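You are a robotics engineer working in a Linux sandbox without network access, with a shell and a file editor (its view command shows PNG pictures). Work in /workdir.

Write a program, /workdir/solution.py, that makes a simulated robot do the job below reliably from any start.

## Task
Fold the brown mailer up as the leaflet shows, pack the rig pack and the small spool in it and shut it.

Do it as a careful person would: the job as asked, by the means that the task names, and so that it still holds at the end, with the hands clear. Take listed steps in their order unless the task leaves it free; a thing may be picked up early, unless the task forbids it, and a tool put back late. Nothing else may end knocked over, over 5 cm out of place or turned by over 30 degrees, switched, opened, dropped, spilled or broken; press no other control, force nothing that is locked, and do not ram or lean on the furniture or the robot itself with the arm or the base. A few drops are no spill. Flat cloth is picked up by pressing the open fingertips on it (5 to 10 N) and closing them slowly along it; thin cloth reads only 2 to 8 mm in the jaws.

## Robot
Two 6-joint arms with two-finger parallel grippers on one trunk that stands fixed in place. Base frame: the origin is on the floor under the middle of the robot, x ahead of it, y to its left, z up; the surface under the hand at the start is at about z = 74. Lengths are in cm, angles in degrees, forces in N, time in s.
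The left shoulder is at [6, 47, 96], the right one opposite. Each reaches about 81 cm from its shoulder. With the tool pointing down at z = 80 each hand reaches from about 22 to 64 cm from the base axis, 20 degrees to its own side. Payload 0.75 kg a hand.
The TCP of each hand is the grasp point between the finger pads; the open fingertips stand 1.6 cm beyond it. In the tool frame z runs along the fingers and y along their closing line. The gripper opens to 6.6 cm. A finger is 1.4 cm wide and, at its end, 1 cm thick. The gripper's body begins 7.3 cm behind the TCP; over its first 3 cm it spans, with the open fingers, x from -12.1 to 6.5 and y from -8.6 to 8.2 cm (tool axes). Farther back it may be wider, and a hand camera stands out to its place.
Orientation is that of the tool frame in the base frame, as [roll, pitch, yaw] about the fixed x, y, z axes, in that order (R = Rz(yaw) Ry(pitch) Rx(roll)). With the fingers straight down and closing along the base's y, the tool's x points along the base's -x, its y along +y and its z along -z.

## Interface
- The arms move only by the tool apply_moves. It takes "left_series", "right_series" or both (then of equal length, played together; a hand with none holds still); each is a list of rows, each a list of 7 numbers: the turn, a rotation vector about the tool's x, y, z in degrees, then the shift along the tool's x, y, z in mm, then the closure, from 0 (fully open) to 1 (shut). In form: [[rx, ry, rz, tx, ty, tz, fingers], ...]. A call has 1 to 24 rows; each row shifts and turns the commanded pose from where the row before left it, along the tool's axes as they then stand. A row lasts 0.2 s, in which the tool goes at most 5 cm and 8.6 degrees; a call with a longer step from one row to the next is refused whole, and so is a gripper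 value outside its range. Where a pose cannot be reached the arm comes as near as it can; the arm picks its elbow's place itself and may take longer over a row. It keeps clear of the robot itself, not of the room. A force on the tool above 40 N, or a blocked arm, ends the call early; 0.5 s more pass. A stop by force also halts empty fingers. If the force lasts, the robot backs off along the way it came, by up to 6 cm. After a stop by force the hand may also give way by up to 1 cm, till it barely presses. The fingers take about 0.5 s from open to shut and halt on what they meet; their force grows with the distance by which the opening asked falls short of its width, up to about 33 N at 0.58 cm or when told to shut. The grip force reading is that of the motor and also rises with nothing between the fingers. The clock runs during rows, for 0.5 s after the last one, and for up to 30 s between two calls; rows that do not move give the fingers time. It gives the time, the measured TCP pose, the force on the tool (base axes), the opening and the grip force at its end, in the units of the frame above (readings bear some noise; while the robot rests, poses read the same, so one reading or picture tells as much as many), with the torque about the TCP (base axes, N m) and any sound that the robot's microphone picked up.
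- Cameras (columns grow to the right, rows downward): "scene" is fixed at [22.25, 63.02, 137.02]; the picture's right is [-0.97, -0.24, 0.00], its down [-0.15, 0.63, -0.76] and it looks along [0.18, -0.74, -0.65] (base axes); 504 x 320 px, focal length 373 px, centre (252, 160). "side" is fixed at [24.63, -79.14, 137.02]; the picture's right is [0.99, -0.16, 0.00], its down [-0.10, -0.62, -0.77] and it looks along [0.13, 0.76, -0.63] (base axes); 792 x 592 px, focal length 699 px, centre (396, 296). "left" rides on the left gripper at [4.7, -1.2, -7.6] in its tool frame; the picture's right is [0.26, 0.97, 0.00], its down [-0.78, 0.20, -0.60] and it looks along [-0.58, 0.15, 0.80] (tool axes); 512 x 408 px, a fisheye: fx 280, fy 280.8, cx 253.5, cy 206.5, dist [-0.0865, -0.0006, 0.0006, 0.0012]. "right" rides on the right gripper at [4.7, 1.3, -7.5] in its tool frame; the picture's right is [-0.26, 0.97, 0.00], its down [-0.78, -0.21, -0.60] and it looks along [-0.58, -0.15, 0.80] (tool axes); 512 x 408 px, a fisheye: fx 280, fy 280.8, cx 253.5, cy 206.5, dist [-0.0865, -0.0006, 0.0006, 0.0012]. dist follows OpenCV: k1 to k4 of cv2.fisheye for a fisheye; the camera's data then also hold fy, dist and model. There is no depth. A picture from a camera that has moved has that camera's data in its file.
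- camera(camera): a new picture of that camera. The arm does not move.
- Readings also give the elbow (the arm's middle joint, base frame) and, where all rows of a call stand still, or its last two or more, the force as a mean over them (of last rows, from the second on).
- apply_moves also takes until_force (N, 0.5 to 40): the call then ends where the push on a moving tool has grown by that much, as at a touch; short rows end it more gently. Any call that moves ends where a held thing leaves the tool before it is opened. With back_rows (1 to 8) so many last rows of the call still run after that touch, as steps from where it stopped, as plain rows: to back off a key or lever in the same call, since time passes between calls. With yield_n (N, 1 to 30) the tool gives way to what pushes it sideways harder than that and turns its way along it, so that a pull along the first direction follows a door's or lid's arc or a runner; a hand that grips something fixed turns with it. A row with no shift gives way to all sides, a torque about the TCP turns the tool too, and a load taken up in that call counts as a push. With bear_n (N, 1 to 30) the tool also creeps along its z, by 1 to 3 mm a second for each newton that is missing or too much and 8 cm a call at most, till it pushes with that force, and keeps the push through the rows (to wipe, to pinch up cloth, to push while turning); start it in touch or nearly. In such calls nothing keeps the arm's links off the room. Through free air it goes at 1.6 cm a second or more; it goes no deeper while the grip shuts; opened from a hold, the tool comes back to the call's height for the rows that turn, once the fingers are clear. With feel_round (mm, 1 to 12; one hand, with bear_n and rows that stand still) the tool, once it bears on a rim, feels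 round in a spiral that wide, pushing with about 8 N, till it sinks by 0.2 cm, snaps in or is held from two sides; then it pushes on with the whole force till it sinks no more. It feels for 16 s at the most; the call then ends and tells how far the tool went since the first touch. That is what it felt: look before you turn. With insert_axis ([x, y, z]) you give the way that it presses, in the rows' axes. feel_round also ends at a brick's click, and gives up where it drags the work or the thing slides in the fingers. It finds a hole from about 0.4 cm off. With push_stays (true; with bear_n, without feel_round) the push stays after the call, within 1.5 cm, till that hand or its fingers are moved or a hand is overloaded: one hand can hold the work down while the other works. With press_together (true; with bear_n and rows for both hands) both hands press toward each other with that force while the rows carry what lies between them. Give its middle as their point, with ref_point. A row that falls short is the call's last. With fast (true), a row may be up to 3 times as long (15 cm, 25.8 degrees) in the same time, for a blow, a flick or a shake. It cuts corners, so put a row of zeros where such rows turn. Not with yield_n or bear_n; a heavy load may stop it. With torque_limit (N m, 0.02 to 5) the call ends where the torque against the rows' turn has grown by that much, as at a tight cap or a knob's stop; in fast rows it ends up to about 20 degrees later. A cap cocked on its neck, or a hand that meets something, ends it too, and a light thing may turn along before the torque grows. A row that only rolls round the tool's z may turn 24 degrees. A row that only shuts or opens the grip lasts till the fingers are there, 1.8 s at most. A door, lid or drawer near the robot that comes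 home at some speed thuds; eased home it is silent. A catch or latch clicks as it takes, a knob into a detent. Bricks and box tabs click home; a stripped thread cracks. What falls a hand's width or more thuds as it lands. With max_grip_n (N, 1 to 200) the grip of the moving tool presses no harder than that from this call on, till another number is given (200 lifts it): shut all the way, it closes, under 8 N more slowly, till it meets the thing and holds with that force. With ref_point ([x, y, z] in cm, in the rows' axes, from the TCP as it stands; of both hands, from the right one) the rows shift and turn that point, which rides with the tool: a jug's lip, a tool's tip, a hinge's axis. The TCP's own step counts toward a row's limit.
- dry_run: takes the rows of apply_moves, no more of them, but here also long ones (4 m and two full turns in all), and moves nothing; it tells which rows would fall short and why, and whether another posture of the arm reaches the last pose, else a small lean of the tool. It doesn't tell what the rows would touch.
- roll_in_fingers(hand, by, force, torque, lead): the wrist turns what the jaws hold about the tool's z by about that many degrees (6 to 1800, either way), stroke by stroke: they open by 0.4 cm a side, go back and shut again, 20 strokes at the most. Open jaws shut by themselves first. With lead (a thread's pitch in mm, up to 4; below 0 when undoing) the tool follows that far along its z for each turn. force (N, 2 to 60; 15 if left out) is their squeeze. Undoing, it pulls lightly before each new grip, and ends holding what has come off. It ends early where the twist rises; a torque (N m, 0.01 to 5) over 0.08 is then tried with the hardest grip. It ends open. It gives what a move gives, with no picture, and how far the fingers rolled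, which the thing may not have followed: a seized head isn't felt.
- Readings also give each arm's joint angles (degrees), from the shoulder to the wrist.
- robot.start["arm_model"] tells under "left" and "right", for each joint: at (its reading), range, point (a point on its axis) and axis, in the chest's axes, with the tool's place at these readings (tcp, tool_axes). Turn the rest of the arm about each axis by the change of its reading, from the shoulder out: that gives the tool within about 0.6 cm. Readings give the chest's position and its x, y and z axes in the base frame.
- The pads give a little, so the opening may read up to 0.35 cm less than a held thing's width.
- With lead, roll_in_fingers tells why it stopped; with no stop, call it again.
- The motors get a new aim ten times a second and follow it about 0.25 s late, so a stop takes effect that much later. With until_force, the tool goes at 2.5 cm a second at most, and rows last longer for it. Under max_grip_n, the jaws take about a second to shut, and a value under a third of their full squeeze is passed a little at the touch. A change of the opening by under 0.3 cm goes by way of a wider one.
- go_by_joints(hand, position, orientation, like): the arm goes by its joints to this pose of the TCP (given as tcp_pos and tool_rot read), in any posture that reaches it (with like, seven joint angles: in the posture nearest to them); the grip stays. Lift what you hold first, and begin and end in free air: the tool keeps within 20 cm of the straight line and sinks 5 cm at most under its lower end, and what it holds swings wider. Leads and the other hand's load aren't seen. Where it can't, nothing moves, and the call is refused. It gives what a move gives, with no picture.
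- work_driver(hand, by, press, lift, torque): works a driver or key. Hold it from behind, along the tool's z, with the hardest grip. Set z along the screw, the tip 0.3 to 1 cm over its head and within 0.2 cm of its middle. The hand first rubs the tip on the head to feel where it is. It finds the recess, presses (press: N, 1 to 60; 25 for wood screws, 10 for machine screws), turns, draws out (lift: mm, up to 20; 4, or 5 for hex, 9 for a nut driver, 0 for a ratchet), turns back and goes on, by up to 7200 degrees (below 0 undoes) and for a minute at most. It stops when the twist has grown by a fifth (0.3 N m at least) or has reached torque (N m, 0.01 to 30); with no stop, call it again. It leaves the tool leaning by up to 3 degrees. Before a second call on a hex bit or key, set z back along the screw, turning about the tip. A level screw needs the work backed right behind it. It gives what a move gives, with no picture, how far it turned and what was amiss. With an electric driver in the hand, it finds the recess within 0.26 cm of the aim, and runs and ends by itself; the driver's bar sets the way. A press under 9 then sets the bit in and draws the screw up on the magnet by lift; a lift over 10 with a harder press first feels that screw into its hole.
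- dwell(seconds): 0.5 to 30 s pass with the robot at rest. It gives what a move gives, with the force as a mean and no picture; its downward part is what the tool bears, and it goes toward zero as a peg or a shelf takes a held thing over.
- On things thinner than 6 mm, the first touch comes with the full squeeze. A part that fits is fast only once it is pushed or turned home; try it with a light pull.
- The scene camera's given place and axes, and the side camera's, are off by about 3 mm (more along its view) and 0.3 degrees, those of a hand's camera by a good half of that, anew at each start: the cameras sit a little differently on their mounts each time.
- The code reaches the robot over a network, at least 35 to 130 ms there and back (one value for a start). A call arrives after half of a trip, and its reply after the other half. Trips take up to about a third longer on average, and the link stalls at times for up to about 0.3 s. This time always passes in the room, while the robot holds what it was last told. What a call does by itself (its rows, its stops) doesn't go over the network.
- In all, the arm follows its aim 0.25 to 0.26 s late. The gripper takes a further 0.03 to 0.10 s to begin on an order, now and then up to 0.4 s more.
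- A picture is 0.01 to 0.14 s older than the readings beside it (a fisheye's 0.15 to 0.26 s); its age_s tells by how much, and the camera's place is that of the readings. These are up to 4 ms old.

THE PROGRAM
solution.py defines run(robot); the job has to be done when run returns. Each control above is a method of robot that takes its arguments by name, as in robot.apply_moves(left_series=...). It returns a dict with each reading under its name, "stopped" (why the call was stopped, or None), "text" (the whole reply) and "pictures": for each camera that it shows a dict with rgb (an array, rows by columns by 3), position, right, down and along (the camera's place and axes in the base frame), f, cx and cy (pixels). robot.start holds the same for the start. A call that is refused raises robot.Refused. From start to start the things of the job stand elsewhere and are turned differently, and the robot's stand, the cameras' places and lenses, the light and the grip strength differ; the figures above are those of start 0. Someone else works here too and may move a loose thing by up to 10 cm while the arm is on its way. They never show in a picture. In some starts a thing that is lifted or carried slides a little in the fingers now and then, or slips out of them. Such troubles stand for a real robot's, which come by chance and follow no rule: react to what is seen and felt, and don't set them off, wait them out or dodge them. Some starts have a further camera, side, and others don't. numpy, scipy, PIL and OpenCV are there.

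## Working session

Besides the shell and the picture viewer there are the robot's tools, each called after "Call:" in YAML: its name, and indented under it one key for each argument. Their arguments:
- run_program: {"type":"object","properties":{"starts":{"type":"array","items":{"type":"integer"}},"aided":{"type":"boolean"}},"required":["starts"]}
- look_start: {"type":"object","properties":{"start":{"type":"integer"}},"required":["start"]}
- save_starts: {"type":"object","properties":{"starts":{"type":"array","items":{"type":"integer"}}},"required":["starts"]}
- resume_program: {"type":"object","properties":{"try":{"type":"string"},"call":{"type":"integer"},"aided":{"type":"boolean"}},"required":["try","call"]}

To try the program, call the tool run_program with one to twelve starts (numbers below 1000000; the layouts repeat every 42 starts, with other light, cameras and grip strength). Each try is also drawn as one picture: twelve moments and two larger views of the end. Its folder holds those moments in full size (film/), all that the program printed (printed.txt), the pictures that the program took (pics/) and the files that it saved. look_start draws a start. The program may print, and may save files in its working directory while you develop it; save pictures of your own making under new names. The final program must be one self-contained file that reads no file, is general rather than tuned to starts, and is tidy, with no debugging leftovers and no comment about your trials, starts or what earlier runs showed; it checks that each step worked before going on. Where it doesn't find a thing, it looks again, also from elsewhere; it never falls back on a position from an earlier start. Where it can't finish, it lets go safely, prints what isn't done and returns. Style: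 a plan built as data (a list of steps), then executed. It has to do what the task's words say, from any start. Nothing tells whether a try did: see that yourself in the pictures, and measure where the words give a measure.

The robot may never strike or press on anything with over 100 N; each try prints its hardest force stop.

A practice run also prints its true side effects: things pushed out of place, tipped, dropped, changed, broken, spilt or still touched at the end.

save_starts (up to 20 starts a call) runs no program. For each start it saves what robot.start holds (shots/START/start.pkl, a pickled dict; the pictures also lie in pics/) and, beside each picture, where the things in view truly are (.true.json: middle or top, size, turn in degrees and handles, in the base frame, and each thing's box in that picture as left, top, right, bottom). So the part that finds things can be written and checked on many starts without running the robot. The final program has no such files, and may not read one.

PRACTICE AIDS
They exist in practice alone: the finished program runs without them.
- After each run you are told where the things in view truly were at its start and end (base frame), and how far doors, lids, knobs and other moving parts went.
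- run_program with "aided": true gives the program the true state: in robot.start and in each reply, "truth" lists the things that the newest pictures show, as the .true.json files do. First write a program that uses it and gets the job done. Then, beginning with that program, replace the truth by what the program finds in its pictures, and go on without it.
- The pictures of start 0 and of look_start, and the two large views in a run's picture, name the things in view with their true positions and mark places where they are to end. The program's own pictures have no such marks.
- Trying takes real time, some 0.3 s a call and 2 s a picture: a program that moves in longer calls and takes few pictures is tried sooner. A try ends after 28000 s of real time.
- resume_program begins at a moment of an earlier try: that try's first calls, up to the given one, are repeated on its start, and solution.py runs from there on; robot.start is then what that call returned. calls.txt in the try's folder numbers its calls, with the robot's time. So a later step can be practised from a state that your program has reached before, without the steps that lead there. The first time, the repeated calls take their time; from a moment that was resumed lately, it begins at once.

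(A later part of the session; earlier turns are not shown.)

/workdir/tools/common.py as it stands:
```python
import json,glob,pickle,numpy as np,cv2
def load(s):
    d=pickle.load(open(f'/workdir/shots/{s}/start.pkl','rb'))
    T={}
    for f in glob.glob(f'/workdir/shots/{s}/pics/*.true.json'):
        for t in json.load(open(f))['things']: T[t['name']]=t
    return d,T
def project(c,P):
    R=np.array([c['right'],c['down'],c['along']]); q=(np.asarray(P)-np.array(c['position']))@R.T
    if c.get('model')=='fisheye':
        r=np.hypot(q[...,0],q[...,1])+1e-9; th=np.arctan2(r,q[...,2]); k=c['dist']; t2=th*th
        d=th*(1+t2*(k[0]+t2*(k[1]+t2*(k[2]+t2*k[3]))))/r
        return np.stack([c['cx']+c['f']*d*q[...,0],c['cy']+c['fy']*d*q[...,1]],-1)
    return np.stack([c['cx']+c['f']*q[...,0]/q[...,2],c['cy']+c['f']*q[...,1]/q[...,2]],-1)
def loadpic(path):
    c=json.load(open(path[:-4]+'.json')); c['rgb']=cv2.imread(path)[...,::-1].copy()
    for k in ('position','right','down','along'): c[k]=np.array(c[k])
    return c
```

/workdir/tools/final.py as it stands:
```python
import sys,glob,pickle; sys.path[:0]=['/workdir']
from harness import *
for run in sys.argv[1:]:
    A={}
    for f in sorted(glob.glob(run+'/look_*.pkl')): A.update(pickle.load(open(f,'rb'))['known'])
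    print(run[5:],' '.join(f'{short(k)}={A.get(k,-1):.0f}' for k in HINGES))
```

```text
truly, at the start (base frame, cm): brown mailer middle [34.1, 11.4, 74.1], turned -73.0 degrees; rig pack middle [55.3, -24.3, 75.7], turned -110.0 degrees; brown mailer inside top [34.5, 11.5, 74.3], turned -73.0 degrees; small spool middle [46.6, -21.0, 75.7], turned -110.0 degrees; brown mailer front wall middle [26.4, 9.0, 74.1], turned to 0.0 degrees (shut 90.0, open 0.0); brown mailer left outer wall middle [30.6, 22.6, 74.1], turned to -0.0 degrees (shut 90.0, open 0.0); brown mailer back wall middle [41.8, 13.8, 74.1], turned to -0.0 degrees (shut 90.0, open 0.0); brown mailer left front ear middle [23.3, 19.3, 74.1], turned to -0.0 degrees (shut 90.0, open 0.0); brown mailer left back ear middle [38.4, 24.0, 74.1], turned to 0.0 degrees (shut 90.0, open 0.0); brown mailer left wall top middle [29.6, 25.7, 74.1], turned to -0.0 degrees (shut 90.0, open 0.0); yellow lead weight middle [34.6, -59.7, 75.7], turned -104.0 degrees; blue lead weight middle [42.0, -62.2, 75.7], turned -80.0 degrees; brown mailer left inner wall middle [28.7, 28.7, 74.1], turned to -0.0 degrees (shut 90.0, open 0.0); brown mailer right outer wall middle [37.6, 0.2, 74.1], turned to -0.0 degrees (shut 90.0, open 0.0); brown mailer right front ear middle [29.7, -1.2, 74.1], turned to -0.0 degrees (shut 90.0, open 0.0); brown mailer right back ear middle [44.8, 3.5, 74.1], turned to 0.0 degrees (shut 90.0, open 0.0)
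truly, at the end (base frame, cm): brown mailer middle [32.4, 10.1, 74.1], turned -100.0 degrees; blue beaded hook middle [41.2, -42.6, 75.6], turned -96.0 degrees; yellow beaded hook middle [32.7, -40.8, 75.6], turned -82.0 degrees; red beaded hook middle [50.9, -41.2, 75.6], turned -76.0 degrees; blue rig braid middle [42.0, -52.8, 75.0]; yellow rig braid middle [34.0, -51.3, 75.0]; rig parts board middle [42.0, -52.5, 74.7], turned -90.0 degrees; brown mailer left wall top middle [33.9, 18.5, 79.9], turned to 92.3 degrees (shut 90.0, open 0.0); red rig braid middle [50.8, -51.9, 75.0]; brown mailer left outer wall middle [33.9, 18.9, 77.1], turned to 89.5 degrees (shut 90.0, open 0.0); brown mailer left lid wing middle [34.2, 17.5, 77.6], turned to 94.0 degrees (shut 90.0, open 0.0); brown mailer left inner wall middle [33.8, 18.2, 77.1], turned to 87.0 degrees (shut 90.0, open 0.0); brown mailer left front ear middle [30.7, 19.1, 77.1], turned to 89.4 degrees (shut 90.0, open 0.0); yellow lead weight middle [34.6, -59.7, 75.7], turned -104.0 degrees; order board middle [51.1, -22.7, 74.4], turned -110.0 degrees; blue lead weight middle [42.0, -62.2, 75.7], turned -80.0 degrees
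truly, parts that move: brown mailer front wall turns from 90 (shut) to 0 (open) degrees: 0 at the start, 0 to 152.6 on the way, 84.2 at the end; brown mailer left outer wall turns from 90 (shut) to 0 (open) degrees: -0 at the start, -0 to 90.5 on the way, 89.5 at the end; brown mailer back wall turns from 90 (shut) to 0 (open) degrees: -0 at the start, -0.1 to 133.6 on the way, 87.4 at the end; brown mailer left front ear turns from 90 (shut) to 0 (open) degrees: -0 at the start, -42.5 to 150.4 on the way, 89.4 at the end; brown mailer left back ear turns from 90 (shut) to 0 (open) degrees: 0 at the start, -13 to 172 on the way, 89.4 at the end; brown mailer left wall top turns from 90 (shut) to 0 (open) degrees: -0 at the start, -0 to 98.7 on the way, 92.3 at the end; brown mailer left inner wall turns from 90 (shut) to 0 (open) degrees: -0 at the start, -0 to 110.1 on the way, 87 at the end; brown mailer right outer wall turns from 90 (shut) to 0 (open) degrees: -0 at the start, -0.1 to 90.4 on the way, 89.5 at the end

start 103: the program ran to its end; ended at 726 s after 454 calls; force stops 0; side effects: none; picture: runs/093_start103/film.png
truly, at the start (base frame, cm): brown mailer middle [36.2, 7.6, 74.1], turned -125.0 degrees; rig pack middle [53.7, -23.3, 75.7], turned 35.0 degrees; brown mailer inside top [36.5, 7.3, 74.3], turned -125.0 degrees; small spool middle [59.1, -31.0, 75.7], turned 35.0 degrees; yellow lead weight middle [34.6, -64.7, 75.7], turned -104.0 degrees; blue lead weight middle [42.0, -67.2, 75.7], turned -80.0 degrees; yellow rig braid middle [34.1, -56.3, 75.0]; rig keeper middle [41.0, -93.0, 75.3], turned -90.0 degrees; brown mailer front wall middle [29.6, 12.2, 74.1], turned to 0.0 degrees (shut 90.0, open 0.0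); blue rig braid middle [42.1, -57.8, 75.0]; brown mailer left front ear middle [35.9, 20.9, 74.1], turned to -0.0 degrees (shut 90.0, open 0.0); rig parts board middle [42.0, -57.5, 74.7], turned -90.0 degrees; red lead weight middle [51.0, -65.7, 75.7], turned -95.0 degrees; brown mailer left outer wall middle [42.9, 17.2, 74.1], turned to -0.0 degrees (shut 90.0, open 0.0); brown mailer left wall top middle [44.8, 19.8, 74.1], turned to -0.0 degrees (shut 90.0, open 0.0); brown mailer right front ear middle [23.5, 3.3, 74.1], turned to -0.0 degrees (shut 90.0, open 0.0)
truly, at the end (base frame, cm): brown mailer middle [31.8, 10.1, 74.1], turned -98.0 degrees; blue beaded hook middle [41.2, -47.6, 75.6], turned -96.0 degrees; yellow beaded hook middle [32.7, -45.8, 75.6], turned -82.0 degrees; red beaded hook middle [50.9, -46.2, 75.6], turned -76.0 degrees; brown mailer left wall top middle [33.0, 18.5, 79.9], turned to 92.9 degrees (shut 90.0, open 0.0); yellow rig braid middle [34.1, -56.3, 75.0]; blue rig braid middle [42.1, -57.8, 75.0]; brown mailer left outer wall middle [33.1, 18.8, 77.1], turned to 89.5 degrees (shut 90.0, open 0.0); rig parts board middle [42.0, -57.5, 74.7], turned -90.0 degrees; brown mailer left lid wing middle [33.4, 17.5, 77.6], turned to 93.7 degrees (shut 90.0, open 0.0); brown mailer left inner wall middle [33.0, 18.1, 77.1], turned to 86.4 degrees (shut 90.0, open 0.0); brown mailer left front ear middle [29.9, 18.9, 77.1], turned to 89.4 degrees (shut 90.0, open 0.0); red rig braid middle [50.8, -56.9, 75.0]; order board middle [56.3, -27.0, 74.4], turned 35.0 degrees; yellow lead weight middle [34.6, -64.7, 75.7], turned -104.0 degrees; brown mailer lid middle [32.3, 10.0, 79.7], turned to 95.7 degrees (shut 90.0, open 0.0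)
truly, parts that move: brown mailer front wall turns from 90 (shut) to 0 (open) degrees: 0 at the start, 0 to 151.3 on the way, 84.5 at the end; brown mailer left front ear turns from 90 (shut) to 0 (open) degrees: -0 at the start, -37.6 to 160.5 on the way, 89.4 at the end; brown mailer left outer wall turns from 90 (shut) to 0 (open) degrees: -0 at the start, -0 to 90.5 on the way, 89.5 at the end; brown mailer left wall top turns from 90 (shut) to 0 (open) degrees: -0 at the start, -0 to 98.6 on the way, 92.9 at the end; brown mailer right front ear turns from 90 (shut) to 0 (open) degrees: -0 at the start, -37.6 to 151.6 on the way, 89.4 at the end; brown mailer left inner wall turns from 90 (shut) to 0 (open) degrees: -0 at the start, -0 to 110.2 on the way, 86.4 at the end; brown mailer right lid wing turns from 90 (shut) to 0 (open) degrees: 0 at the start, 0 to 172 on the way, 103.3 at the end; brown mailer tuck flap turns from 90 (shut) to 0 (open) degrees: -0 at the start, -1.3 to 106.7 on the way, 83.1 at the end

start 104: the program ran to its end; ended at 748 s after 475 calls; force stops 0; side effects: none; picture: runs/093_start104/film.png
truly, at the start (base frame, cm): brown mailer middle [34.5, 9.5, 74.1], turned -86.0 degrees; rig pack middle [45.9, -23.7, 75.7], turned 32.0 degrees; brown mailer inside top [34.9, 9.6, 74.3], turned -86.0 degrees; small spool middle [50.8, -31.5, 75.7], turned 32.0 degrees; brown mailer left outer wall middle [33.6, 21.3, 74.1], turned to -0.0 degrees (shut 90.0, open 0.0); brown mailer front wall middle [26.5, 8.9, 74.1], turned to 0.0 degrees (shut 90.0, open 0.0); brown mailer back wall middle [42.6, 10.2, 74.1], turned to -0.0 degrees (shut 90.0, open 0.0); brown mailer left front ear middle [25.8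, 19.6, 74.1], turned to -0.0 degrees (shut 90.0, open 0.0); brown mailer left back ear middle [41.6, 20.9, 74.1], turned to 0.0 degrees (shut 90.0, open 0.0); brown mailer left wall top middle [33.4, 24.5, 74.1], turned to -0.0 degrees (shut 90.0, open 0.0); brown mailer left inner wall middle [33.1, 27.6, 74.1], turned to -0.0 degrees (shut 90.0, open 0.0); brown mailer right outer wall middle [35.4, -2.2, 74.1], turned to -0.0 degrees (shut 90.0, open 0.0); brown mailer lid middle [50.4, 10.8, 74.1], turned to -0.0 degrees (shut 90.0, open 0.0); brown mailer right front ear middle [27.5, -1.8, 74.1], turned to -0.0 degrees (shut 90.0, open 0.0); brown mailer left lid wing middle [49.7, 20.6, 74.1], turned to 0.0 degrees (shut 90.0, open 0.0); brown mailer right back ear middle [43.2, -0.5, 74.1], turned to 0.0 degrees (shut 90.0, open 0.0)
truly, at the end (base frame, cm): brown mailer middle [31.2, 10.4, 74.1], turned -104.0 degrees; red beaded hook middle [45.9, -46.2, 75.6], turned -76.0 degrees; blue beaded hook middle [36.2, -47.6, 75.6], turned -96.0 degrees; yellow beaded hook middle [27.7, -45.8, 75.6], turned -82.0 degrees; order board middle [48.3, -27.5, 74.4], turned 32.0 degrees; brown mailer left wall top middle [33.3, 18.7, 80.0], turned to 88.7 degrees (shut 90.0, open 0.0); red rig braid middle [45.8, -56.9, 75.0]; blue rig braid middle [37.0, -57.8, 75.0]; rig parts board middle [37.0, -57.5, 74.7], turned -90.0 degrees; yellow rig braid middle [29.0, -56.3, 75.0]; brown mailer left outer wall middle [33.4, 19.0, 77.1], turned to 89.5 degrees (shut 90.0, open 0.0); brown mailer left back ear middle [36.3, 17.9, 77.1], turned to 89.4 degrees (shut 90.0, open 0.0); brown mailer left inner wall middle [33.2, 18.3, 77.1], turned to 90.6 degrees (shut 90.0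, open 0.0); brown mailer left lid wing middle [33.7, 17.4, 77.6], turned to 100.2 degrees (shut 90.0, open 0.0); brown mailer left front ear middle [30.2, 19.5, 77.1], turned to 89.4 degrees (shut 90.0, open 0.0); red lead weight middle [46.0, -65.7, 75.7], turned -95.0 degrees
truly, parts that move: brown mailer left outer wall turns from 90 (shut) to 0 (open) degrees: -0 at the start, -0 to 90.5 on the way, 89.5 at the end; brown mailer front wall turns from 90 (shut) to 0 (open) degrees: 0 at the start, 0 to 149.2 on the way, 83.9 at the end; brown mailer back wall turns from 90 (shut) to 0 (open) degrees: -0 at the start, -0.2 to 132.7 on the way, 85.6 at the end; brown mailer left front ear turns from 90 (shut) to 0 (open) degrees: -0 at the start, -29.4 to 138.1 on the way, 89.4 at the end; brown mailer left back ear turns from 90 (shut) to 0 (open) degrees: 0 at the start, -14.6 to 148.1 on the way, 89.4 at the end; brown mailer left wall top turns from 90 (shut) to 0 (open) degrees: -0 at the start, -0.2 to 97.2 on the way, 88.7 at the end; brown mailer left inner wall turns from 90 (shut) to 0 (open) degrees: -0 at the start, -0.1 to 112.1 on the way, 90.6 at the end; brown mailer right outer wall turns from 90 (shut) to 0 (open) degrees: -0 at the start, -0 to 90.5 on the way, 89.5 at the end

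start 105: the program ran to its end; ended at 767 s after 394 calls; force stops 0; side effects: none; picture: runs/093_start105/film.png
truly, at the start (base frame, cm): brown mailer middle [33.6, 16.2, 74.1], turned -98.0 degrees; rig pack middle [47.9, -11.9, 75.7], turned 120.0 degrees; brown mailer inside top [34.0, 16.1, 74.3], turned -98.0 degrees; small spool middle [55.9, -7.2, 75.7], turned 120.0 degrees; brown mailer right inner wall middle [31.1, -1.8, 74.1], turned to -0.0 degrees (shut 90.0, open 0.0); brown mailer right wall top middle [31.5, 1.4, 74.1], turned to -0.0 degrees (shut 90.0, open 0.0); brown mailer right outer wall middle [32.0, 4.6, 74.1], turned to -0.0 degrees (shut 90.0, open 0.0); brown mailer right back ear middle [39.9, 4.5, 74.1], turned to 0.0 degrees (shut 90.0, open 0.0); brown mailer front wall middle [25.7, 17.3, 74.1], turned to 0.0 degrees (shut 90.0, open 0.0); order board middle [51.8, -9.6, 74.4], turned 120.0 degrees; brown mailer back wall middle [41.6, 15.1, 74.1], turned to -0.0 degrees (shut 90.0, open 0.0); brown mailer right front ear middle [24.3, 6.7, 74.1], turned to -0.0 degrees (shut 90.0, open 0.0); brown mailer left front ear middle [27.3, 27.9, 74.1], turned to -0.0 degrees (shut 90.0, open 0.0); brown mailer left outer wall middle [35.3, 27.8, 74.1], turned to -0.0 degrees (shut 90.0, open 0.0); brown mailer right lid wing middle [48.0, 4.2, 74.1], turned to 0.0 degrees (shut 90.0, open 0.0); brown mailer left back ear middle [42.9, 25.7, 74.1], turned to 0.0 degrees (shut 90.0, open 0.0)
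truly, at the end (base frame, cm): brown mailer middle [31.1, 10.3, 74.1], turned -98.0 degrees; rig pack middle [30.9, 13.9, 75.1], turned 173.0 degrees; brown mailer inside top [31.5, 10.2, 74.3], turned -98.0 degrees; small spool middle [29.7, 7.7, 75.1], turned 174.0 degrees; blue beaded hook middle [41.2, -37.6, 75.6], turned -96.0 degrees; yellow beaded hook middle [32.7, -35.8, 75.6], turned -82.0 degrees; red beaded hook middle [50.9, -36.2, 75.6], turned -76.0 degrees; blue rig braid middle [42.0, -47.8, 75.0]; yellow rig braid middle [34.1, -46.3, 75.0]; rig parts board middle [42.0, -47.5, 74.7], turned -90.0 degrees; red rig braid middle [50.8, -46.9, 75.0]; yellow lead weight middle [34.6, -54.7, 75.7], turned -104.0 degrees; blue lead weight middle [42.0, -57.2, 75.7], turned -80.0 degrees; brown mailer left wall top middle [32.2, 18.7, 79.9], turned to 92.7 degrees (shut 90.0, open 0.0); red lead weight middle [51.0, -55.7, 75.7], turned -95.0 degrees; brown mailer left back ear middle [35.2, 18.3, 77.0], turned to 89.4 degrees (shut 90.0, open 0.0)
truly, parts that move: brown mailer right inner wall turns from 90 (shut) to 0 (open) degrees: -0 at the start, -0 to 110.2 on the way, 86.7 at the end; brown mailer right wall top turns from 90 (shut) to 0 (open) degrees: -0 at the start, -0 to 98.4 on the way, 92.6 at the end; brown mailer right outer wall turns from 90 (shut) to 0 (open) degrees: -0 at the start, -0.1 to 90.5 on the way, 89.5 at the end; brown mailer right back ear turns from 90 (shut) to 0 (open) degrees: 0 at the start, -1.9 to 155.7 on the way, 89.4 at the end; brown mailer front wall turns from 90 (shut) to 0 (open) degrees: 0 at the start, 0 to 151.1 on the way, 84.4 at the end; brown mailer back wall turns from 90 (shut) to 0 (open)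 degrees: -0 at the start, -0.2 to 134.2 on the way, 87 at the end; brown mailer right front ear turns from 90 (shut) to 0 (open) degrees: -0 at the start, -37.4 to 155.5 on the way, 89.4 at the end; brown mailer left front ear turns from 90 (shut) to 0 (open) degrees: -0 at the start, -37.4 to 155.4 on the way, 89.4 at the end

start 106: the program ran to its end; ended at 706 s after 472 calls; force stops 0; side effects: none; picture: runs/093_start106/film.png
truly, at the start (base frame, cm): brown mailer middle [30.6, 6.5, 74.1], turned -117.0 degrees; rig pack middle [49.8, -28.5, 75.7], turned -121.0 degrees; brown mailer inside top [31.0, 6.3, 74.3], turned -117.0 degrees; small spool middle [41.8, -23.7, 75.7], turned -121.0 degrees; brown mailer left outer wall middle [35.9, 17.0, 74.1], turned to -0.0 degrees (shut 90.0, open 0.0); brown mailer back wall middle [37.8, 2.8, 74.1], turned to -0.0 degrees (shut 90.0, open 0.0); brown mailer left back ear middle [42.5, 12.5, 74.1], turned to 0.0 degrees (shut 90.0, open 0.0); brown mailer left wall top middle [37.4, 19.9, 74.1], turned to -0.0 degrees (shut 90.0, open 0.0); brown mailer front wall middle [23.5, 10.1, 74.1], turned to 0.0 degrees (shut 90.0, open 0.0); brown mailer left front ear middle [28.4, 19.6, 74.1], turned to -0.0 degrees (shut 90.0, open 0.0); brown mailer left inner wall middle [38.8, 22.7, 74.1], turned to -0.0 degrees (shut 90.0, open 0.0); brown mailer lid middle [44.9, -0.7, 74.1], turned to -0.0 degrees (shut 90.0, open 0.0); brown mailer left lid wing middle [49.3, 8.0, 74.1], turned to 0.0 degrees (shut 90.0, open 0.0); brown mailer right outer wall middle [25.3, -4.0, 74.1], turned to -0.0 degrees (shut 90.0, open 0.0); brown mailer right back ear middle [32.8, -6.7, 74.1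], turned to 0.0 degrees (shut 90.0, open 0.0); brown mailer right front ear middle [18.7, 0.4, 74.1], turned to -0.0 degrees (shut 90.0, open 0.0)
truly, at the end (base frame, cm): brown mailer middle [32.3, 11.0, 74.1], turned -100.0 degrees; red beaded hook middle [45.9, -46.2, 75.6], turned -76.0 degrees; blue beaded hook middle [36.2, -47.6, 75.6], turned -96.0 degrees; brown mailer left wall top middle [33.7, 19.4, 80.0], turned to 89.6 degrees (shut 90.0, open 0.0); yellow beaded hook middle [27.7, -45.8, 75.6], turned -82.0 degrees; order board middle [45.9, -26.2, 74.4], turned -121.0 degrees; red rig braid middle [45.8, -56.9, 75.0]; brown mailer left outer wall middle [33.8, 19.7, 77.1], turned to 89.5 degrees (shut 90.0, open 0.0); blue rig braid middle [37.0, -57.8, 75.0]; rig parts board middle [37.0, -57.5, 74.7], turned -90.0 degrees; brown mailer left inner wall middle [33.7, 19.0, 77.1], turned to 89.7 degrees (shut 90.0, open 0.0); brown mailer left lid wing middle [34.0, 18.2, 77.6], turned to 99.3 degrees (shut 90.0, open 0.0); brown mailer left front ear middle [30.6, 19.9, 77.1], turned to 89.4 degrees (shut 90.0, open 0.0); yellow rig braid middle [29.0, -56.3, 75.0]; brown mailer lid middle [32.7, 10.9, 79.7], turned to 94.9 degrees (shut 90.0, open 0.0); red lead weight middle [46.0, -65.7, 75.7], turned -95.0 degrees
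truly, parts that move: brown mailer left outer wall turns from 90 (shut) to 0 (open) degrees: -0 at the start, -0 to 90.5 on the way, 89.5 at the end; brown mailer back wall turns from 90 (shut) to 0 (open) degrees: -0 at the start, -0.2 to 133.4 on the way, 87.7 at the end; brown mailer left back ear turns from 90 (shut) to 0 (open) degrees: 0 at the start, -15 to 151.2 on the way, 89.4 at the end; brown mailer left wall top turns from 90 (shut) to 0 (open) degrees: -0 at the start, -0 to 98.8 on the way, 89.6 at the end; brown mailer front wall turns from 90 (shut) to 0 (open) degrees: 0 at the start, 0 to 150.6 on the way, 83.8 at the end; brown mailer left front ear turns from 90 (shut) to 0 (open) degrees: -0 at the start, -35.2 to 155.8 on the way, 89.4 at the end; brown mailer left inner wall turns from 90 (shut) to 0 (open) degrees: -0 at the start, -0 to 111.4 on the way, 89.7 at the end; brown mailer lid turns from 90 (shut) to 0 (open) degrees: -0 at the start, -86.7 to 94.9 on the way, 94.9 at the end

start 107: the program ran to its end; ended at 739 s after 483 calls; force stops 0; side effects: none; picture: runs/093_start107/film.png
truly, at the start (base frame, cm): brown mailer middle [31.3, 25.6, 74.1], turned -81.0 degrees; rig pack middle [43.9, -10.2, 75.7], turned 110.0 degrees; brown mailer inside top [31.7, 25.7, 74.3], turned -81.0 degrees; small spool middle [52.6, -7.1, 75.7], turned 110.0 degrees; rig keeper middle [36.0, -73.0, 75.3], turned -90.0 degrees; blue lead weight middle [37.0, -47.2, 75.7], turned -80.0 degrees; brown mailer left lid wing middle [45.6, 37.8, 74.1], turned to 0.0 degrees (shut 90.0, open 0.0); red lead weight middle [46.0, -45.7, 75.7], turned -95.0 degrees; brown mailer left back ear middle [37.4, 37.5, 74.1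], turned to 0.0 degrees (shut 90.0, open 0.0); brown mailer lid middle [47.1, 28.1, 74.1], turned to -0.0 degrees (shut 90.0, open 0.0); brown mailer back wall middle [39.3, 26.9, 74.1], turned to -0.0 degrees (shut 90.0, open 0.0); yellow lead weight middle [29.6, -44.7, 75.7], turned -104.0 degrees; brown mailer tuck flap middle [54.5, 29.3, 74.1], turned to -0.0 degrees (shut 90.0, open 0.0); brown mailer left outer wall middle [29.5, 37.2, 74.1], turned to -0.0 degrees (shut 90.0, open 0.0); brown mailer left wall top middle [29.0, 40.4, 74.1], turned to -0.0 degrees (shut 90.0, open 0.0); brown mailer left inner wall middle [28.5, 43.5, 74.1], turned to -0.0 degrees (shut 90.0, open 0.0)
truly, at the end (base frame, cm): brown mailer middle [31.4, 10.5, 74.1], turned -100.0 degrees; blue rig braid middle [37.0, -37.8, 75.0]; red lead weight middle [46.0, -45.7, 75.7], turned -95.0 degrees; red rig braid middle [45.8, -36.9, 75.0]; blue lead weight middle [37.0, -47.2, 75.7], turned -80.0 degrees; rig parts board middle [37.0, -37.5, 74.7], turned -90.0 degrees; yellow lead weight middle [29.6, -44.7, 75.7], turned -104.0 degrees; blue beaded hook middle [36.2, -27.6, 75.6], turned -96.0 degrees; red beaded hook middle [45.9, -26.2, 75.6], turned -76.0 degrees; yellow rig braid middle [29.0, -36.3, 75.0]; brown mailer left wall top middle [32.9, 18.9, 79.9], turned to 90.8 degrees (shut 90.0, open 0.0); yellow beaded hook middle [27.7, -25.8, 75.6], turned -82.0 degrees; brown mailer left outer wall middle [32.9, 19.3, 77.1], turned to 89.5 degrees (shut 90.0, open 0.0); brown mailer left lid wing middle [33.3, 17.9, 77.6], turned to 94.1 degrees (shut 90.0, open 0.0); brown mailer left inner wall middle [32.8, 18.6, 77.1], turned to 88.5 degrees (shut 90.0, open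 0.0); brown mailer left front ear middle [29.7, 19.5, 77.1], turned to 89.4 degrees (shut 90.0, open 0.0)
truly, parts that move: brown mailer left lid wing turns from 90 (shut) to 0 (open) degrees: 0 at the start, -0.1 to 164.2 on the way, 94.1 at the end; brown mailer left back ear turns from 90 (shut) to 0 (open) degrees: 0 at the start, -8.8 to 156.7 on the way, 89.4 at the end; brown mailer lid turns from 90 (shut) to 0 (open) degrees: -0 at the start, -78.7 to 96.1 on the way, 96.1 at the end; brown mailer back wall turns from 90 (shut) to 0 (open) degrees: -0 at the start, -0.2 to 130.7 on the way, 86.6 at the end; brown mailer tuck flap turns from 90 (shut) to 0 (open) degrees: -0 at the start, -1.2 to 108 on the way, 82.7 at the end; brown mailer left outer wall turns from 90 (shut) to 0 (open) degrees: -0 at the start, -0.1 to 90.5 on the way, 89.5 at the end; brown mailer left wall top turns from 90 (shut) to 0 (open) degrees: -0 at the start, -0.1 to 93.3 on the way, 90.8 at the end; brown mailer left inner wall turns from 90 (shut) to 0 (open) degrees: -0 at the start, -0 to 111.4 on the way, 88.5 at the end
```

```bash
cd /workdir; for r in runs/093_*; do echo "== $r"; grep -E "STUCK|FAILED|ALL DONE|LOST|stop |Traceback|refused" $r/log.txt | head -14; done; python tools/final.py runs/093_* 2>&1 | cut -c1-200; sed -n 1,60p runs/093_start101/log.txt
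```

```text
== runs/093_start100
ALL DONE
== runs/093_start101
    stop 37 row 6 (left hand): 40 N 
    STUCK 
    stop 50 row 5 (left hand): 40 N 
    STUCK 
FAILED raising an ear as a handle
== runs/093_start102
    stop 453 row 8 (left hand): left the tool
ALL DONE
== runs/093_start103
ALL DONE
== runs/093_start104
ALL DONE
== runs/093_start105
    stop 377 row 5 (left hand): left the tool
ALL DONE
== runs/093_start106
    stop 171 row 6 (left hand): left the tool
    stop 449 row 19 (left hand): left the tool
ALL DONE
== runs/093_start107
ALL DONE
== runs/093_start96
    stop 97 row 2 (left hand): 40 N 
    STUCK 
ALL DONE
== runs/093_start97
    stop 446 row 19 (left hand): 45 N 
    STUCK 
    STUCK the right wing got away
    STUCK the right arm has no room for the joints
    STUCK the right arm has no room for the joints
FAILED folding the wings and the tuck flap in and shutting the lid
== runs/093_start98
ALL DONE
== runs/093_start99
ALL DONE
093_start100 front=84 back=87 lid=96 tuck=83 beL=89 beR=89 feL=89 feR=89 oL=90 oR=90 tL=93 tR=93 iL=86 iR=87 wL=96 wR=103
093_start101 front=0 back=-0 lid=0 tuck=-0 beL=0 beR=0 feL=0 feR=0 oL=0 oR=0 tL=0 tR=-0 iL=-0 iR=-0 wL=1 wR=0
093_start102 front=84 back=87 lid=95 tuck=84 beL=89 beR=89 feL=89 feR=89 oL=90 oR=90 tL=92 tR=92 iL=87 iR=87 wL=94 wR=103
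093_start103 front=84 back=87 lid=96 tuck=83 beL=89 beR=89 feL=89 feR=89 oL=90 oR=90 tL=93 tR=93 iL=86 iR=86 wL=94 wR=103
093_start104 front=84 back=86 lid=97 tuck=82 beL=89 beR=89 feL=89 feR=89 oL=90 oR=90 tL=89 tR=91 iL=91 iR=88 wL=100 wR=103
093_start105 front=84 back=87 lid=96 tuck=83 beL=89 beR=89 feL=89 feR=89 oL=90 oR=90 tL=93 tR=93 iL=87 iR=87 wL=92 wR=103
093_start106 front=84 back=88 lid=95 tuck=84 beL=89 beR=89 feL=89 feR=89 oL=90 oR=90 tL=90 tR=91 iL=90 iR=88 wL=99 wR=103
093_start107 front=84 back=87 lid=96 tuck=83 beL=89 beR=89 feL=89 feR=89 oL=90 oR=90 tL=91 tR=92 iL=88 iR=88 wL=94 wR=103
093_start96 front=84 back=87 lid=96 tuck=83 beL=89 beR=89 feL=89 feR=89 oL=90 oR=90 tL=93 tR=92 iL=86 iR=87 wL=95 wR=103
093_start97 front=84 back=91 lid=45 tuck=0 beL=89 beR=89 feL=89 feR=89 oL=90 oR=90 tL=92 tR=92 iL=88 iR=88 wL=95 wR=103
093_start98 front=84 back=86 lid=94 tuck=84 beL=89 beR=89 feL=89 feR=89 oL=90 oR=90 tL=87 tR=91 iL=92 iR=89 wL=101 wR=103
093_start99 front=84 back=86 lid=96 tuck=82 beL=89 beR=89 feL=89 feR=89 oL=90 oR=90 tL=92 tR=93 iL=87 iR=86 wL=93 wR=103
survey c0
    blank off [-0.  -0.2 -0. ]
    scene 1 [-0.   0.1  0.2 -0.1  0.1 -0.2] rms [0.01, 0.02, 0.03, 0.05, 0.08, 0.04]
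    right 7 [-0.9 -0.1 -0.1  2.1  2.1 -1.6  0.6 -0.6 -0.2  0.   0.2 -0. ] rms [0.11, 0.05, 0.05, 0.15, 0.31, 0.13]
    left 7 [ 0.6 -0.4 -0.   0.2 -1.7  1.6 -0.5  0.1 -0.1  0.   0.  -0. ] rms [0.03, 0.03, 0.05, 0.16, 0.09, 0.07]
    side 0 [0. 0. 0. 0. 0. 0.] rms 
drag c30
    3,180 
    @32 29.7,12.9,-91   
    stop 37 row 6 (left hand): 40 N 
    STUCK 
    @40 31.9,14.9,-91 wL=3  
drag c42
    3,180 
    @46    <tR-6 beL+5>
    stop 50 row 5 (left hand): 40 N 
    STUCK 
    @53 33.6,16.1,-90 iL=3  <tR-8>
ratchet back_earL c55
    180,0 
    @59  feR=3 oR=5 tR=-8 iL=-0 wL=0  <feL+7>
    @66    <feL+8>
ratchet back_earL c68
    180,0 
    @70  iR=3  <feL+8>
    @77 34.0,15.2,-90   <beL+5 feL+9>
ratchet back_earL c79
    180,0 
    @81  oR=2 tR=-6  <feL+8>
    @88    <beL+5 feL+9>
ratchet back_earL c90
    180,0 
    @92    <feL+9>
    @99 34.2,14.1,-90   <beL+5 feL+9>
ratchet back_earL c101
    180,0 
    @103    <feL+9>
    @110    <beL+6 feL+9>
ratchet back_earL c112
    180,0 
    @114    <feL+9>
    @121 34.4,13.0,-90   <feL+9>
drag c123
    -5,180 
    @125  feR=0 wR=-3  <feL+8>
    @130 36.2,20.3,-83   <feL+7>
ratchet back_earL c132
    180,0 
    @134  feR=4 wR=0  <feL+8>
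    @141    <beL+7 feL+8>
ratchet back_earL c143
    180,0 
    @145    <beL+5 feL+8>
    @152    <feL+8>
ratchet back_earL c154
    180,0 
    @156    <feL+8>
    @163 36.7,19.5,-83 tR=-3  <beL+6 feL+9>
ratchet back_earL c165
    180,0 
```

```bash
cd /workdir && sed -n '/^hold_lid/,$p' runs/093_start97/log.txt | head -120
```

```text
hold_lid c359
    0,170,7.41,1 
    @369 31.5,9.5,-95 lid=0  
clasp_lid c371
    14,1 
    @382 31.7,10.2,-98 wR=172  <tR-14>
fold_wing c385
    10,1 
    @394  wL=95  <tL-6 wL-5 oR+6>
curl_tuck c397
    @399  lid=14  <beL-10 tL-7 tR+7>
    12,90 
    @411 31.2,10.0,-85 lid=35 wR=103  <tuck+101>
prop c414
    3,18,50,0 
    @418    <tuck+102>
tuck_in c422
    @430 28.0,10.1,-79 back=91 lid=53  
hold_down c432
    22,180 
clasp_lid c437
    14,1 
    @442  lid=60  
    stop 446 row 19 (left hand): 45 N 
    STUCK 
    @450 29.9,11.2,-66 lid=53  <feL+5 wL-7 oR+9 feR+8 wR+14>
hold_down c453
    22,180 0.7 joints
    @459    <wL-7 wR+9>
clasp_lid c462
    18,1 
    @465  lid=60  <tL+9 feL-11 wL-10 wR+10>
    STUCK the right wing got away
    @473 28.7,13.9,-60 lid=45  <feL+7 wL-18 feR-10>
hold_down c476
    22,180 -0.0 stand
    @480    <feL+5 wL-7>
clasp_lid c483
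     -99.0 joints
    STUCK the right arm has no room for the joints
    @485 29.0,13.4,-59   <iL-6>
hold_down c487
    22,180 0.1 stand
    @489    <feL+5>
clasp_lid c492
     -99.0 joints
    STUCK the right arm has no room for the joints
    @494    <tL+9 feL+5>
FAILED folding the wings and the tuck flap in and shutting the lid
end call 496 t=932 real=2147/1671
```

```bash
cd /workdir && sed -n '60,$p' runs/093_start101/log.txt | tr '\n' '|' | cut -c1-1500; echo; ls runs/093_start101/pics | grep png | tr '\n' ' ' | cut -c1-900; echo; grep -h "^    left 7\|^    left 6" runs/09[0-3]*/log.txt | cut -c1-80 | tail -48; python -c "
import cv2,numpy as np,glob
f=sorted(glob.glob('/workdir/runs/093_start101/film/*.png')); print(f)"
```

```text
    180,0 |    @167    <feL+9>|    @174 37.0,18.8,-83   <beL+7 feL+10>|ratchet back_earL c176|    180,0 |    @178  iR=5  <feL+10>|    @185    <beL+5 feL+9>|ratchet back_earL c187|    180,0 |    @189    <feL+10>|    @196 37.5,18.2,-83   <beL+5 feL+9>|ratchet back_earL c198|    180,0 |    @200  oR=-1  <feL+9>|    @207 37.6,17.1,-84   <beL+6 feL+9>|ratchet back_earL c209|    180,0 |    @211    <feL+8>|    @218    <beL+5 feL+8>|ratchet back_earL c220|    180,0 |    @222    <feL+8>|    @229 38.0,15.8,-85   <feL+8>|ratchet back_earL c231|    180,0 |    @233    <feL+8>|    @240    <beL+5 feL+8>|ratchet back_earL c242|    180,0 |    @244    <feL+8>|    @251 38.0,14.7,-86   <beL+5 feL+7>|ratchet back_earL c253|    180,0 |    @255    <feL+8>|    @262    <feL+8>|FAILED raising an ear as a handle|end call 264 t=446 real=946/704|

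000_left.png 000_right.png 000_scene.png 000_side.png 004_right.png 007_right.png 009_right.png 013_right.png 015_right.png 018_right.png 022_left.png 024_left.png 027_left.png 030_left.png 032_left.png 035_left.png 038_scene.png 039_side.png 040_left.png 043_scene.png 044_side.png 045_left.png 053_scene.png 054_side.png 055_left.png 060_scene.png 061_side.png 062_left.png 068_scene.png 069_side.png 070_left.png 075_scene.png 076_side.png 077_left.png 082_scene.png 083_side.png 084_left.png 086_scene.png 087_side.png 088_left.png 093_scene.png 094_side.png 095_left.png 097_scene.png 098_side.png 099_left.png 104_scene.png 105_side.png 106_left.png 108_scene.png 109_side.png 110_left.png 115_scene.png 116_side.png 117_left.png 119_scene.png 120_side.png 121_left.png 126_scene.png 127_side.png 128_left.png 130_scene.png 131_side.png 132_left.png 137_scene.png 138_side.png 139_left.png 141_

    left 7 [-0.2 -0.5 -0.3  2.4  2.1  3.8  1.   0.8 -0.2 -0.3  0.2  0. ] rms [0.
    left 7 [-0.5  0.2 -0.3  0.7  3.7 -2.1  1.9  0.3 -0.  -0.  -0.  -0.2] rms [0.
    left 7 [ 0.  -0.3  0.1 -1.3  0.4  2.8 -0.3  0.4 -0.  -0.1  0.  -0. ] rms [0.
    left 7 [-0.2 -0.6  0.1  1.6 -2.  -3.3 -0.2  0.4 -0.1 -0.   0.1 -0.2] rms [0.
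    left 7 [ 1.  -0.1  0.2 -4.1  0.9  1.1  0.5 -0.2 -0.  -0.1  0.1 -0. ] rms [0.
    left 7 [ 1.6 -0.  -0.3 -6.2 -0.6  1.1 -0.4 -0.5 -0.1  0.   0.1 -0.1] rms [0.
    left 7 [-0.1 -0.1  0.   0.1  0.7 -1.4  0.2  0.2  0.   0.   0.2 -0.1] rms [0.
    left 7 [-1.  -0.5  0.2  4.1 -4.4  3.6 -1.3 -0.  -0.2 -0.1  0.1  0. ] rms [0.
    left 7 [-0.7 -0.2  0.1  2.4  1.1 -0.8  0.4  0.4  0.1 -0.1  0.  -0.1] rms [0.
    left 7 [ 0.1 -0.3  0.4 -0.6  2.  -4.3  0.8 -0.1  0.1 -0.2 -0.1 -0.1] rms [0.
    left 7 [-0.4 -0.1 -0.2  0.4 -0.4  2.4 -0.3  0.1 -0.1 -0.1  0.  -0.1] rms [0.
    left 7 [-0.2 -0.3 -0.1  2.3  0.4 -2.   0.3  0.3 -0.  -0.1  0.1 -0. ] rms [0.
    left 7 [-0.5 -0.3 -0.2  2.2  2.2  3.5  0.4  0.6 -0.  -0.1  0.1 -0.1] rms [0.
    left 7 [-0.3  0.4 -0.5  0.8  3.7 -1.7  1.5  0.2  0.  -0.   0.2 -0.1] rms [0.
    left 7 [-0.   0.1 -0.1 -1.3  0.5  2.6  0.6  0.4 -0.1 -0.1  0.1 -0. ] rms [0.
    left 7 [-0.5 -0.4  0.   1.5 -2.  -3.1 -0.4 -0.2 -0.1 -0.  -0.   0. ] rms [0.
    left 7 [ 0.  -0.3  0.1  0.   0.7 -1.5  0.1  0.2 -0.   0.3 -0.1 -0.3] rms [0.
    left 7 [-0.8 -0.5 -0.4  3.6 -0.8 -0.7 -0.3 -0.  -0.2  0.  -0.1 -0. ] rms [0.
    left 7 [ 0.5 -0.4  0.  -1.5 -0.1 -1.3 -0.4 -0.  -0.3 -0.1 -0.   0.1] rms [0.
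    left 7 [ 1.4  0.2 -0.4 -4.3 -4.  -7.9 -1.2 -0.6 -0.2 -0.2  0.1  0.1] rms [0.
    left 7 [-0.2  0.  -0.5  0.2  0.2  2.3 -0.1  0.  -0.3 -0.   0.2  0. ] rms [0.
    left 7 [-0.3 -0.6  0.2  1.6  1.  -1.8  0.5  0.6 -0.1  0.1  0.1  0. ] rms [0.
    left 7 [-0.4 -0.2  0.1  0.3  1.4  0.6  0.8  0.1 -0.  -0.1  0.2  0.1] rms [0.
    left 7 [ 0.3 -0.4  0.1 -0.5 -0.5 -1.1 -0.1  0.4  0.  -0.1  0.  -0.1] rms [0.
    left 7 [ 0.1 -0.2  0.  -1.4 -0.5  0.8 -0.1 -0.7 -0.2 -0.1 -0.   0. ] rms [0.
    left 7 [-1.4 -0.2  0.2  2.2 -0.7 -5.   0.   0.2 -0.1 -0.2  0.2  0.1] rms [0.
    left 7 [ 0.4 -0.2 -0.1 -1.1  0.1 -0.9 -0.1 -0.3 -0.1 -0.2  0.2  0.1] rms [0.
    left 7 [-0.1 -0.2  0.2 -0.8  0.2  0.2  0.2  0.1  0.1  0.1 -0.  -0.1] rms [0.
    left 7 [ 0.9 -0.2 -0.1 -1.   2.5  0.4  0.8  0.1 -0.  -0.  -0.  -0.1] rms [0.
    left 7 [-1.  -0.4 -0.4  3.4 -0.8 -0.8 -0.2 -0.3 -0.2 -0.   0.1  0.1] rms [0.
    left 7 [ 0.2 -0.3  0.2 -1.9  0.2 -0.6 -0.  -0.2 -0.1 -0.1 -0.  -0. ] rms [0.
    left 7 [-0.5 -0.   0.1  0.7  1.6  0.5  0.5  0.2  0.1 -0.2  0.1  0. ] rms [0.
    left 7 [-1.4 -0.8 -0.5  5.4  3.5 -0.2  0.8  0.6 -0.5 -0.3 -0.1  0. ] rms [0.
    left 7 [ 1.  -0.3  0.5 -3.   0.7 -2.7  0.2 -0.1  0.1  0.1 -0.1 -0.1] rms [0.
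    left 7 [-0.3 -0.1 -0.7  1.  -0.2 -2.4  0.3  0.2 -0.2  0.  -0.  -0.1] rms [0.
    left 7 [-0.1 -0.3  0.  -0.   1.   0.6  0.7 -0.4 -0.1 -0.1  0.  -0. ] rms [0.
    left 7 [ 0.9 -0.4  0.3 -2.7  0.2  0.3  0.4  0.3  0.1 -0.1  0.2 -0. ] rms [0.
    left 7 [ 0.6 -0.4 -0.   0.2 -1.7  1.6 -0.5  0.1 -0.1  0.   0.  -0. ] rms [0.
    left 7 [ 0.2 -0.4  0.1  0.5 -0.1 -0.4  0.2  0.6  0.1  0.2  0.  -0.3] rms [0.
    left 7 [-0.  -0.4 -0.3  1.5  1.3  2.5  0.7  0.6 -0.1  0.1  0.1 -0. ] rms [0.
    left 7 [ 1.3  0.3  0.1 -5.6  3.3  5.3  0.7 -0.1 -0.1 -0.1  0.  -0. ] rms [0.
    left 7 [-0.6 -0.2 -0.4  2.3 -2.1 -1.4 -0.5 -0.2 -0.1  0.   0.2 -0.1] rms [0.
    left 7 [ 0.1 -0.1 -0.4  0.   2.1 -1.8  0.3 -0.3 -0.2 -0.1  0.1  0. ] rms [0.
    left 7 [ 0.3 -0.3 -0.1 -1.  -3.1  3.  -1.   0.2 -0.  -0.1  0.1 -0. ] rms [0.
    left 7 [ 0.5 -0.3  0.3 -0.7 -1.4 -3.  -0.1 -0.2  0.1 -0.   0.  -0.1] rms [0.
    left 7 [ 1.4 -0.1  0.  -5.  -1.9 -2.4 -0.4 -0.2 -0.1 -0.  -0.  -0. ] rms [0.
    left 7 [ 0.7 -0.4 -0.1 -2.1  1.3  2.1  0.3 -0.5 -0.3 -0.   0.1  0.1] rms [0.
    left 7 [ 0.  -0.3  0.2 -0.8 -1.5  0.7 -0.1  0.   0.   0.1 -0.1 -0.1] rms [0.
['/workdir/runs/093_start101/film/00_0s.png', '/workdir/runs/093_start101/film/01_38s.png', '/workdir/runs/093_start101/film/02_107s.png', '/workdir/runs/093_start101/film/03_179s.png', '/workdir/runs/093_start101/film/04_238s.png', '/workdir/runs/093_start101/film/05_276s.png', '/workdir/runs/093_start101/film/06_324s.png', '/workdir/runs/093_start101/film/07_361s.png', '/workdir/runs/093_start101/film/08_387s.png', '/workdir/runs/093_start101/film/09_409s.png', '/workdir/runs/093_start101/film/10_433s.png', '/workdir/runs/093_start101/film/11_454s.png']
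```

View /workdir/runs/093_start101/film.png

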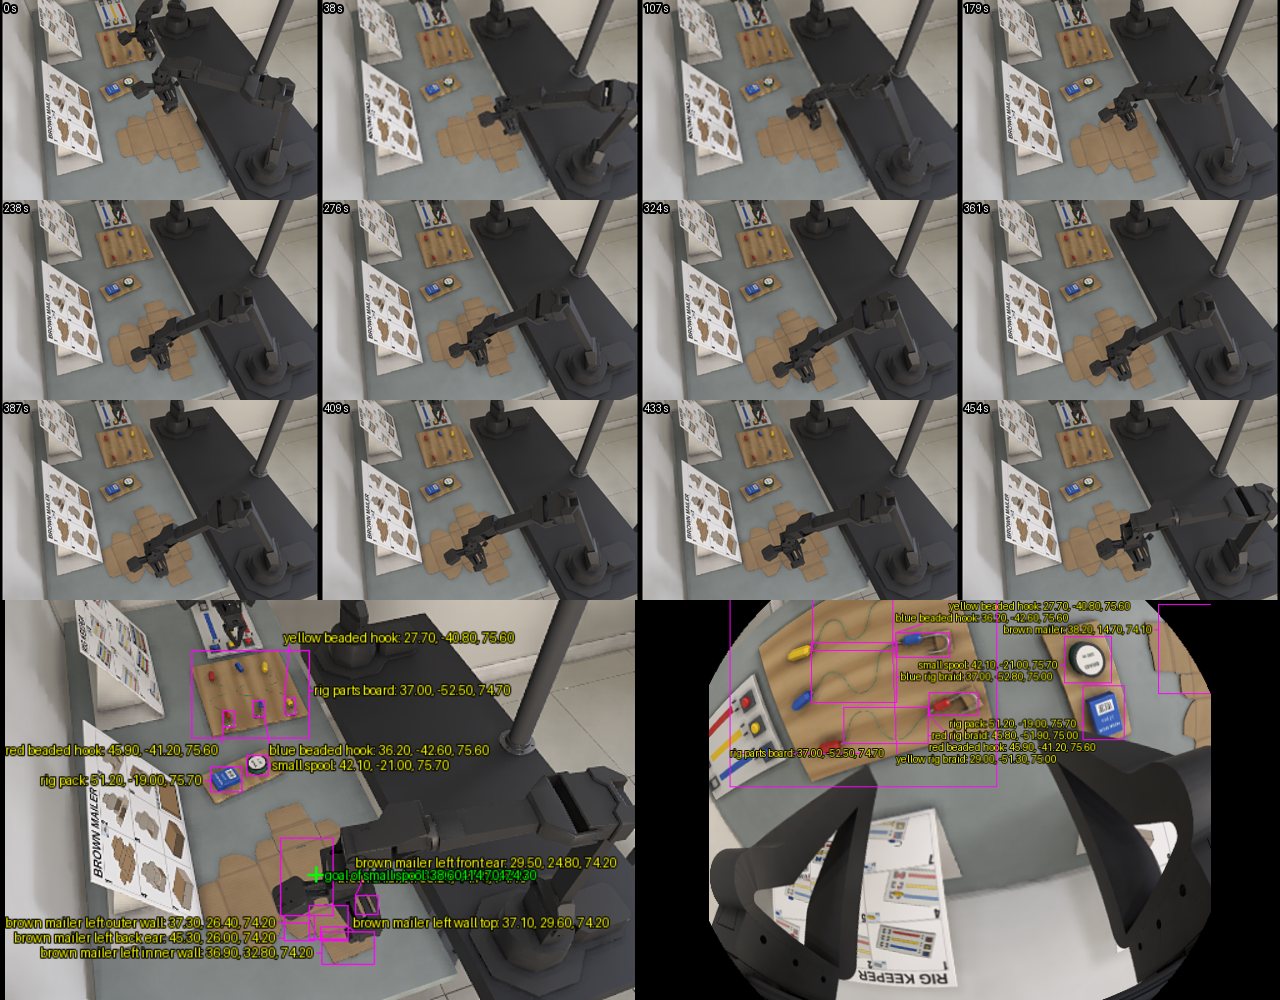

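```bash
cd /workdir && cat tools/looks.py | head -40; ls runs/093_start97/look_39* runs/093_start97/look_4[0-3]*; sed -n 395,432p runs/093_start97/calls.txt | tr '\n' '|'; grep -h -A3 "^curl_tuck" runs/09[1-3]*/log.txt | grep "wR=" | cut -c1-100
```

```text
import sys,glob,pickle,os; sys.path[:0]=['/workdir','/workdir/tools']
from harness import *
from common import loadpic
def files(run): return sorted(f for f in glob.glob(f'{run}/pics/*.png') if not os.path.basename(f).startswith('000'))
def picfiles(run,L):
    F=files(run)
    if 'nth' in L: return F[L['nth']-len(L['pics']):L['nth']]
    calls=[int(l.split()[0]) for l in open(run+'/calls.txt') if l.split()[-1]=='camera']
    for shift in (0,1,2,3):
        try: out=[F[calls.index(c-shift)] for c,_ in L['pics']]
        except ValueError: continue
        if all(f.endswith(n+'.png') for f,(_,n) in zip(out,L['pics'])): return out
class Rb: pass
CACHE={}
def views(run,L):
    out=[]
    for f,(_,n) in zip(picfiles(run,L),L['pics']):
        pic=loadpic(f); cam=Camera(pic,L['arms'].get(n)); e,cam.table,cam.table_share=L['cameras'][n]; cam.errors[:]=e
        if (run,n) in CACHE and not os.environ.get('OLD'): cam.table=CACHE[run,n]
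        elif (cam.table[0]-cam.table[2])/cam.table.sum()>.06 and not os.environ.get('OLD'):
            c=np.vstack([cv2.imread(g)[::8,::8,::-1].reshape(-1,3) for g in files(run) if g.endswith(n+'.png')][::3]).astype(np.float32); c=c[(c.sum(1)>200)&(c.sum(1)<480)]
            cam.table=CACHE.setdefault((run,n),np.median(c[(c[:,0]-c[:,2])/c.sum(1)<.03],0)) if (run,n) not in CACHE else CACHE[run,n]
        out.append(View(pic,cam,L['arms'].values())); out[-1].name=n; out[-1].raw=pic['rgb']
    return out
def draw(v,box,col=(0,255,0),img=None):
    img=np.ascontiguousarray(v.raw[...,::-1]).copy() if img is None else img
    for name,pts in OUTLINES.items():
        for a,b in zip(pts,np.roll(pts,1,0)):
            P=np.array([box.on(name,*p) for p in np.linspace(a,b,6)]); cv2.polylines(img,[np.rint(v.pixels(P)*8).astype(np.int32)],False,col,1,cv2.LINE_AA,3)
    return img
def load_look(spec):
    r,s,n=spec.split(':'); run=f'/workdir/runs/{int(r):03d}_start{s}'
    f=(glob.glob(f'{run}/look_{int(n):03d}.pkl')+glob.glob(f'{run}/item_{int(n):03d}.pkl'))[0]; return run,pickle.load(open(f,'rb'))
def tile(v,img,centre,size=400):
    "crop round a point"
    if not v.camera.arm:
        c=v.pixels(centre); h=int(v.camera.focal[0]*26/length(centre-v.place.position)); x,y=np.clip(c,h,[img.shape[1]-h,img.shape[0]-h]).astype(int); img=img[max(y-h,0):y+h,max(x-h,0):x+h]
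    return cv2.resize(img,(size*img.shape[1]//img.shape[0],size),interpolation=cv2.INTER_CUBIC)
def sheet(rows,out='/tmp/m.png'):
    rows=[np.hstack(r) for r in rows]; w=max(r.shape[1] for r in rows); cv2.imwrite(out,np.vstack([np.pad(r,((0,0),(0,w-r.shape[1]),(0,0))) for r in rows]))
runs/093_start97/look_394.pkl
runs/093_start97/look_399.pkl
runs/093_start97/look_405.pkl
runs/093_start97/look_411.pkl
runs/093_start97/look_418.pkl
runs/093_start97/look_430.pkl
runs/093_start97/look_434.pkl
395 677.6 s camera|396 677.8 s camera|397 677.9 s camera|398 696.9 s apply_moves|399 696.9 s camera|400 697.0 s camera|401 697.2 s camera|402 697.3 s camera|403 714.3 s apply_moves|404 719.2 s apply_moves|405 719.3 s camera|406 719.4 s camera|407 719.5 s camera|408 719.6 s camera|409 723.5 s apply_moves|410 726.1 s apply_moves|411 726.2 s camera|412 726.3 s camera|413 726.5 s camera|414 726.8 s camera|415 736.2 s apply_moves|416 737.0 s go_by_joints|417 738.0 s apply_moves|418 738.0 s camera|419 738.1 s camera|420 738.3 s camera|421 738.4 s camera|422 740.9 s apply_moves|423 746.3 s apply_moves|424 747.3 s apply_moves|425 751.9 s dwell|426 753.6 s apply_moves|427 755.5 s apply_moves|428 759.8 s go_by_joints|429 760.7 s apply_moves|430 760.8 s camera|431 760.9 s camera|432 761.0 s camera|    @447  lid=21 tuck=103 wR=104  
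    @355  lid=20 tuck=104 wR=104  <wL+6>
    @389  lid=24 tuck=88 wR=103  
    @422  tuck=108 wR=104  <wR-9>
    @395 31.7,9.9,-96 lid=21 tuck=97 wR=104  
    @422  lid=19 tuck=107 wR=104  
    @412 32.0,10.0,-96 lid=22 tuck=103 wR=103  
    @404 33.3,10.3,-100 lid=23 tuck=96 wR=103  <iL+6 tuck-26>
    @445  lid=19 tuck=102 wR=104  
    @451  lid=21 tuck=108 wR=104  
    @411 31.2,10.0,-85 lid=35 wR=103  <tuck+101>
    @419  lid=23 tuck=97 iL=92 wR=103  
    @364 34.2,10.2,-87 lid=26 tuck=98 wR=103  <[-0.2  0.2 -1. ]>
```

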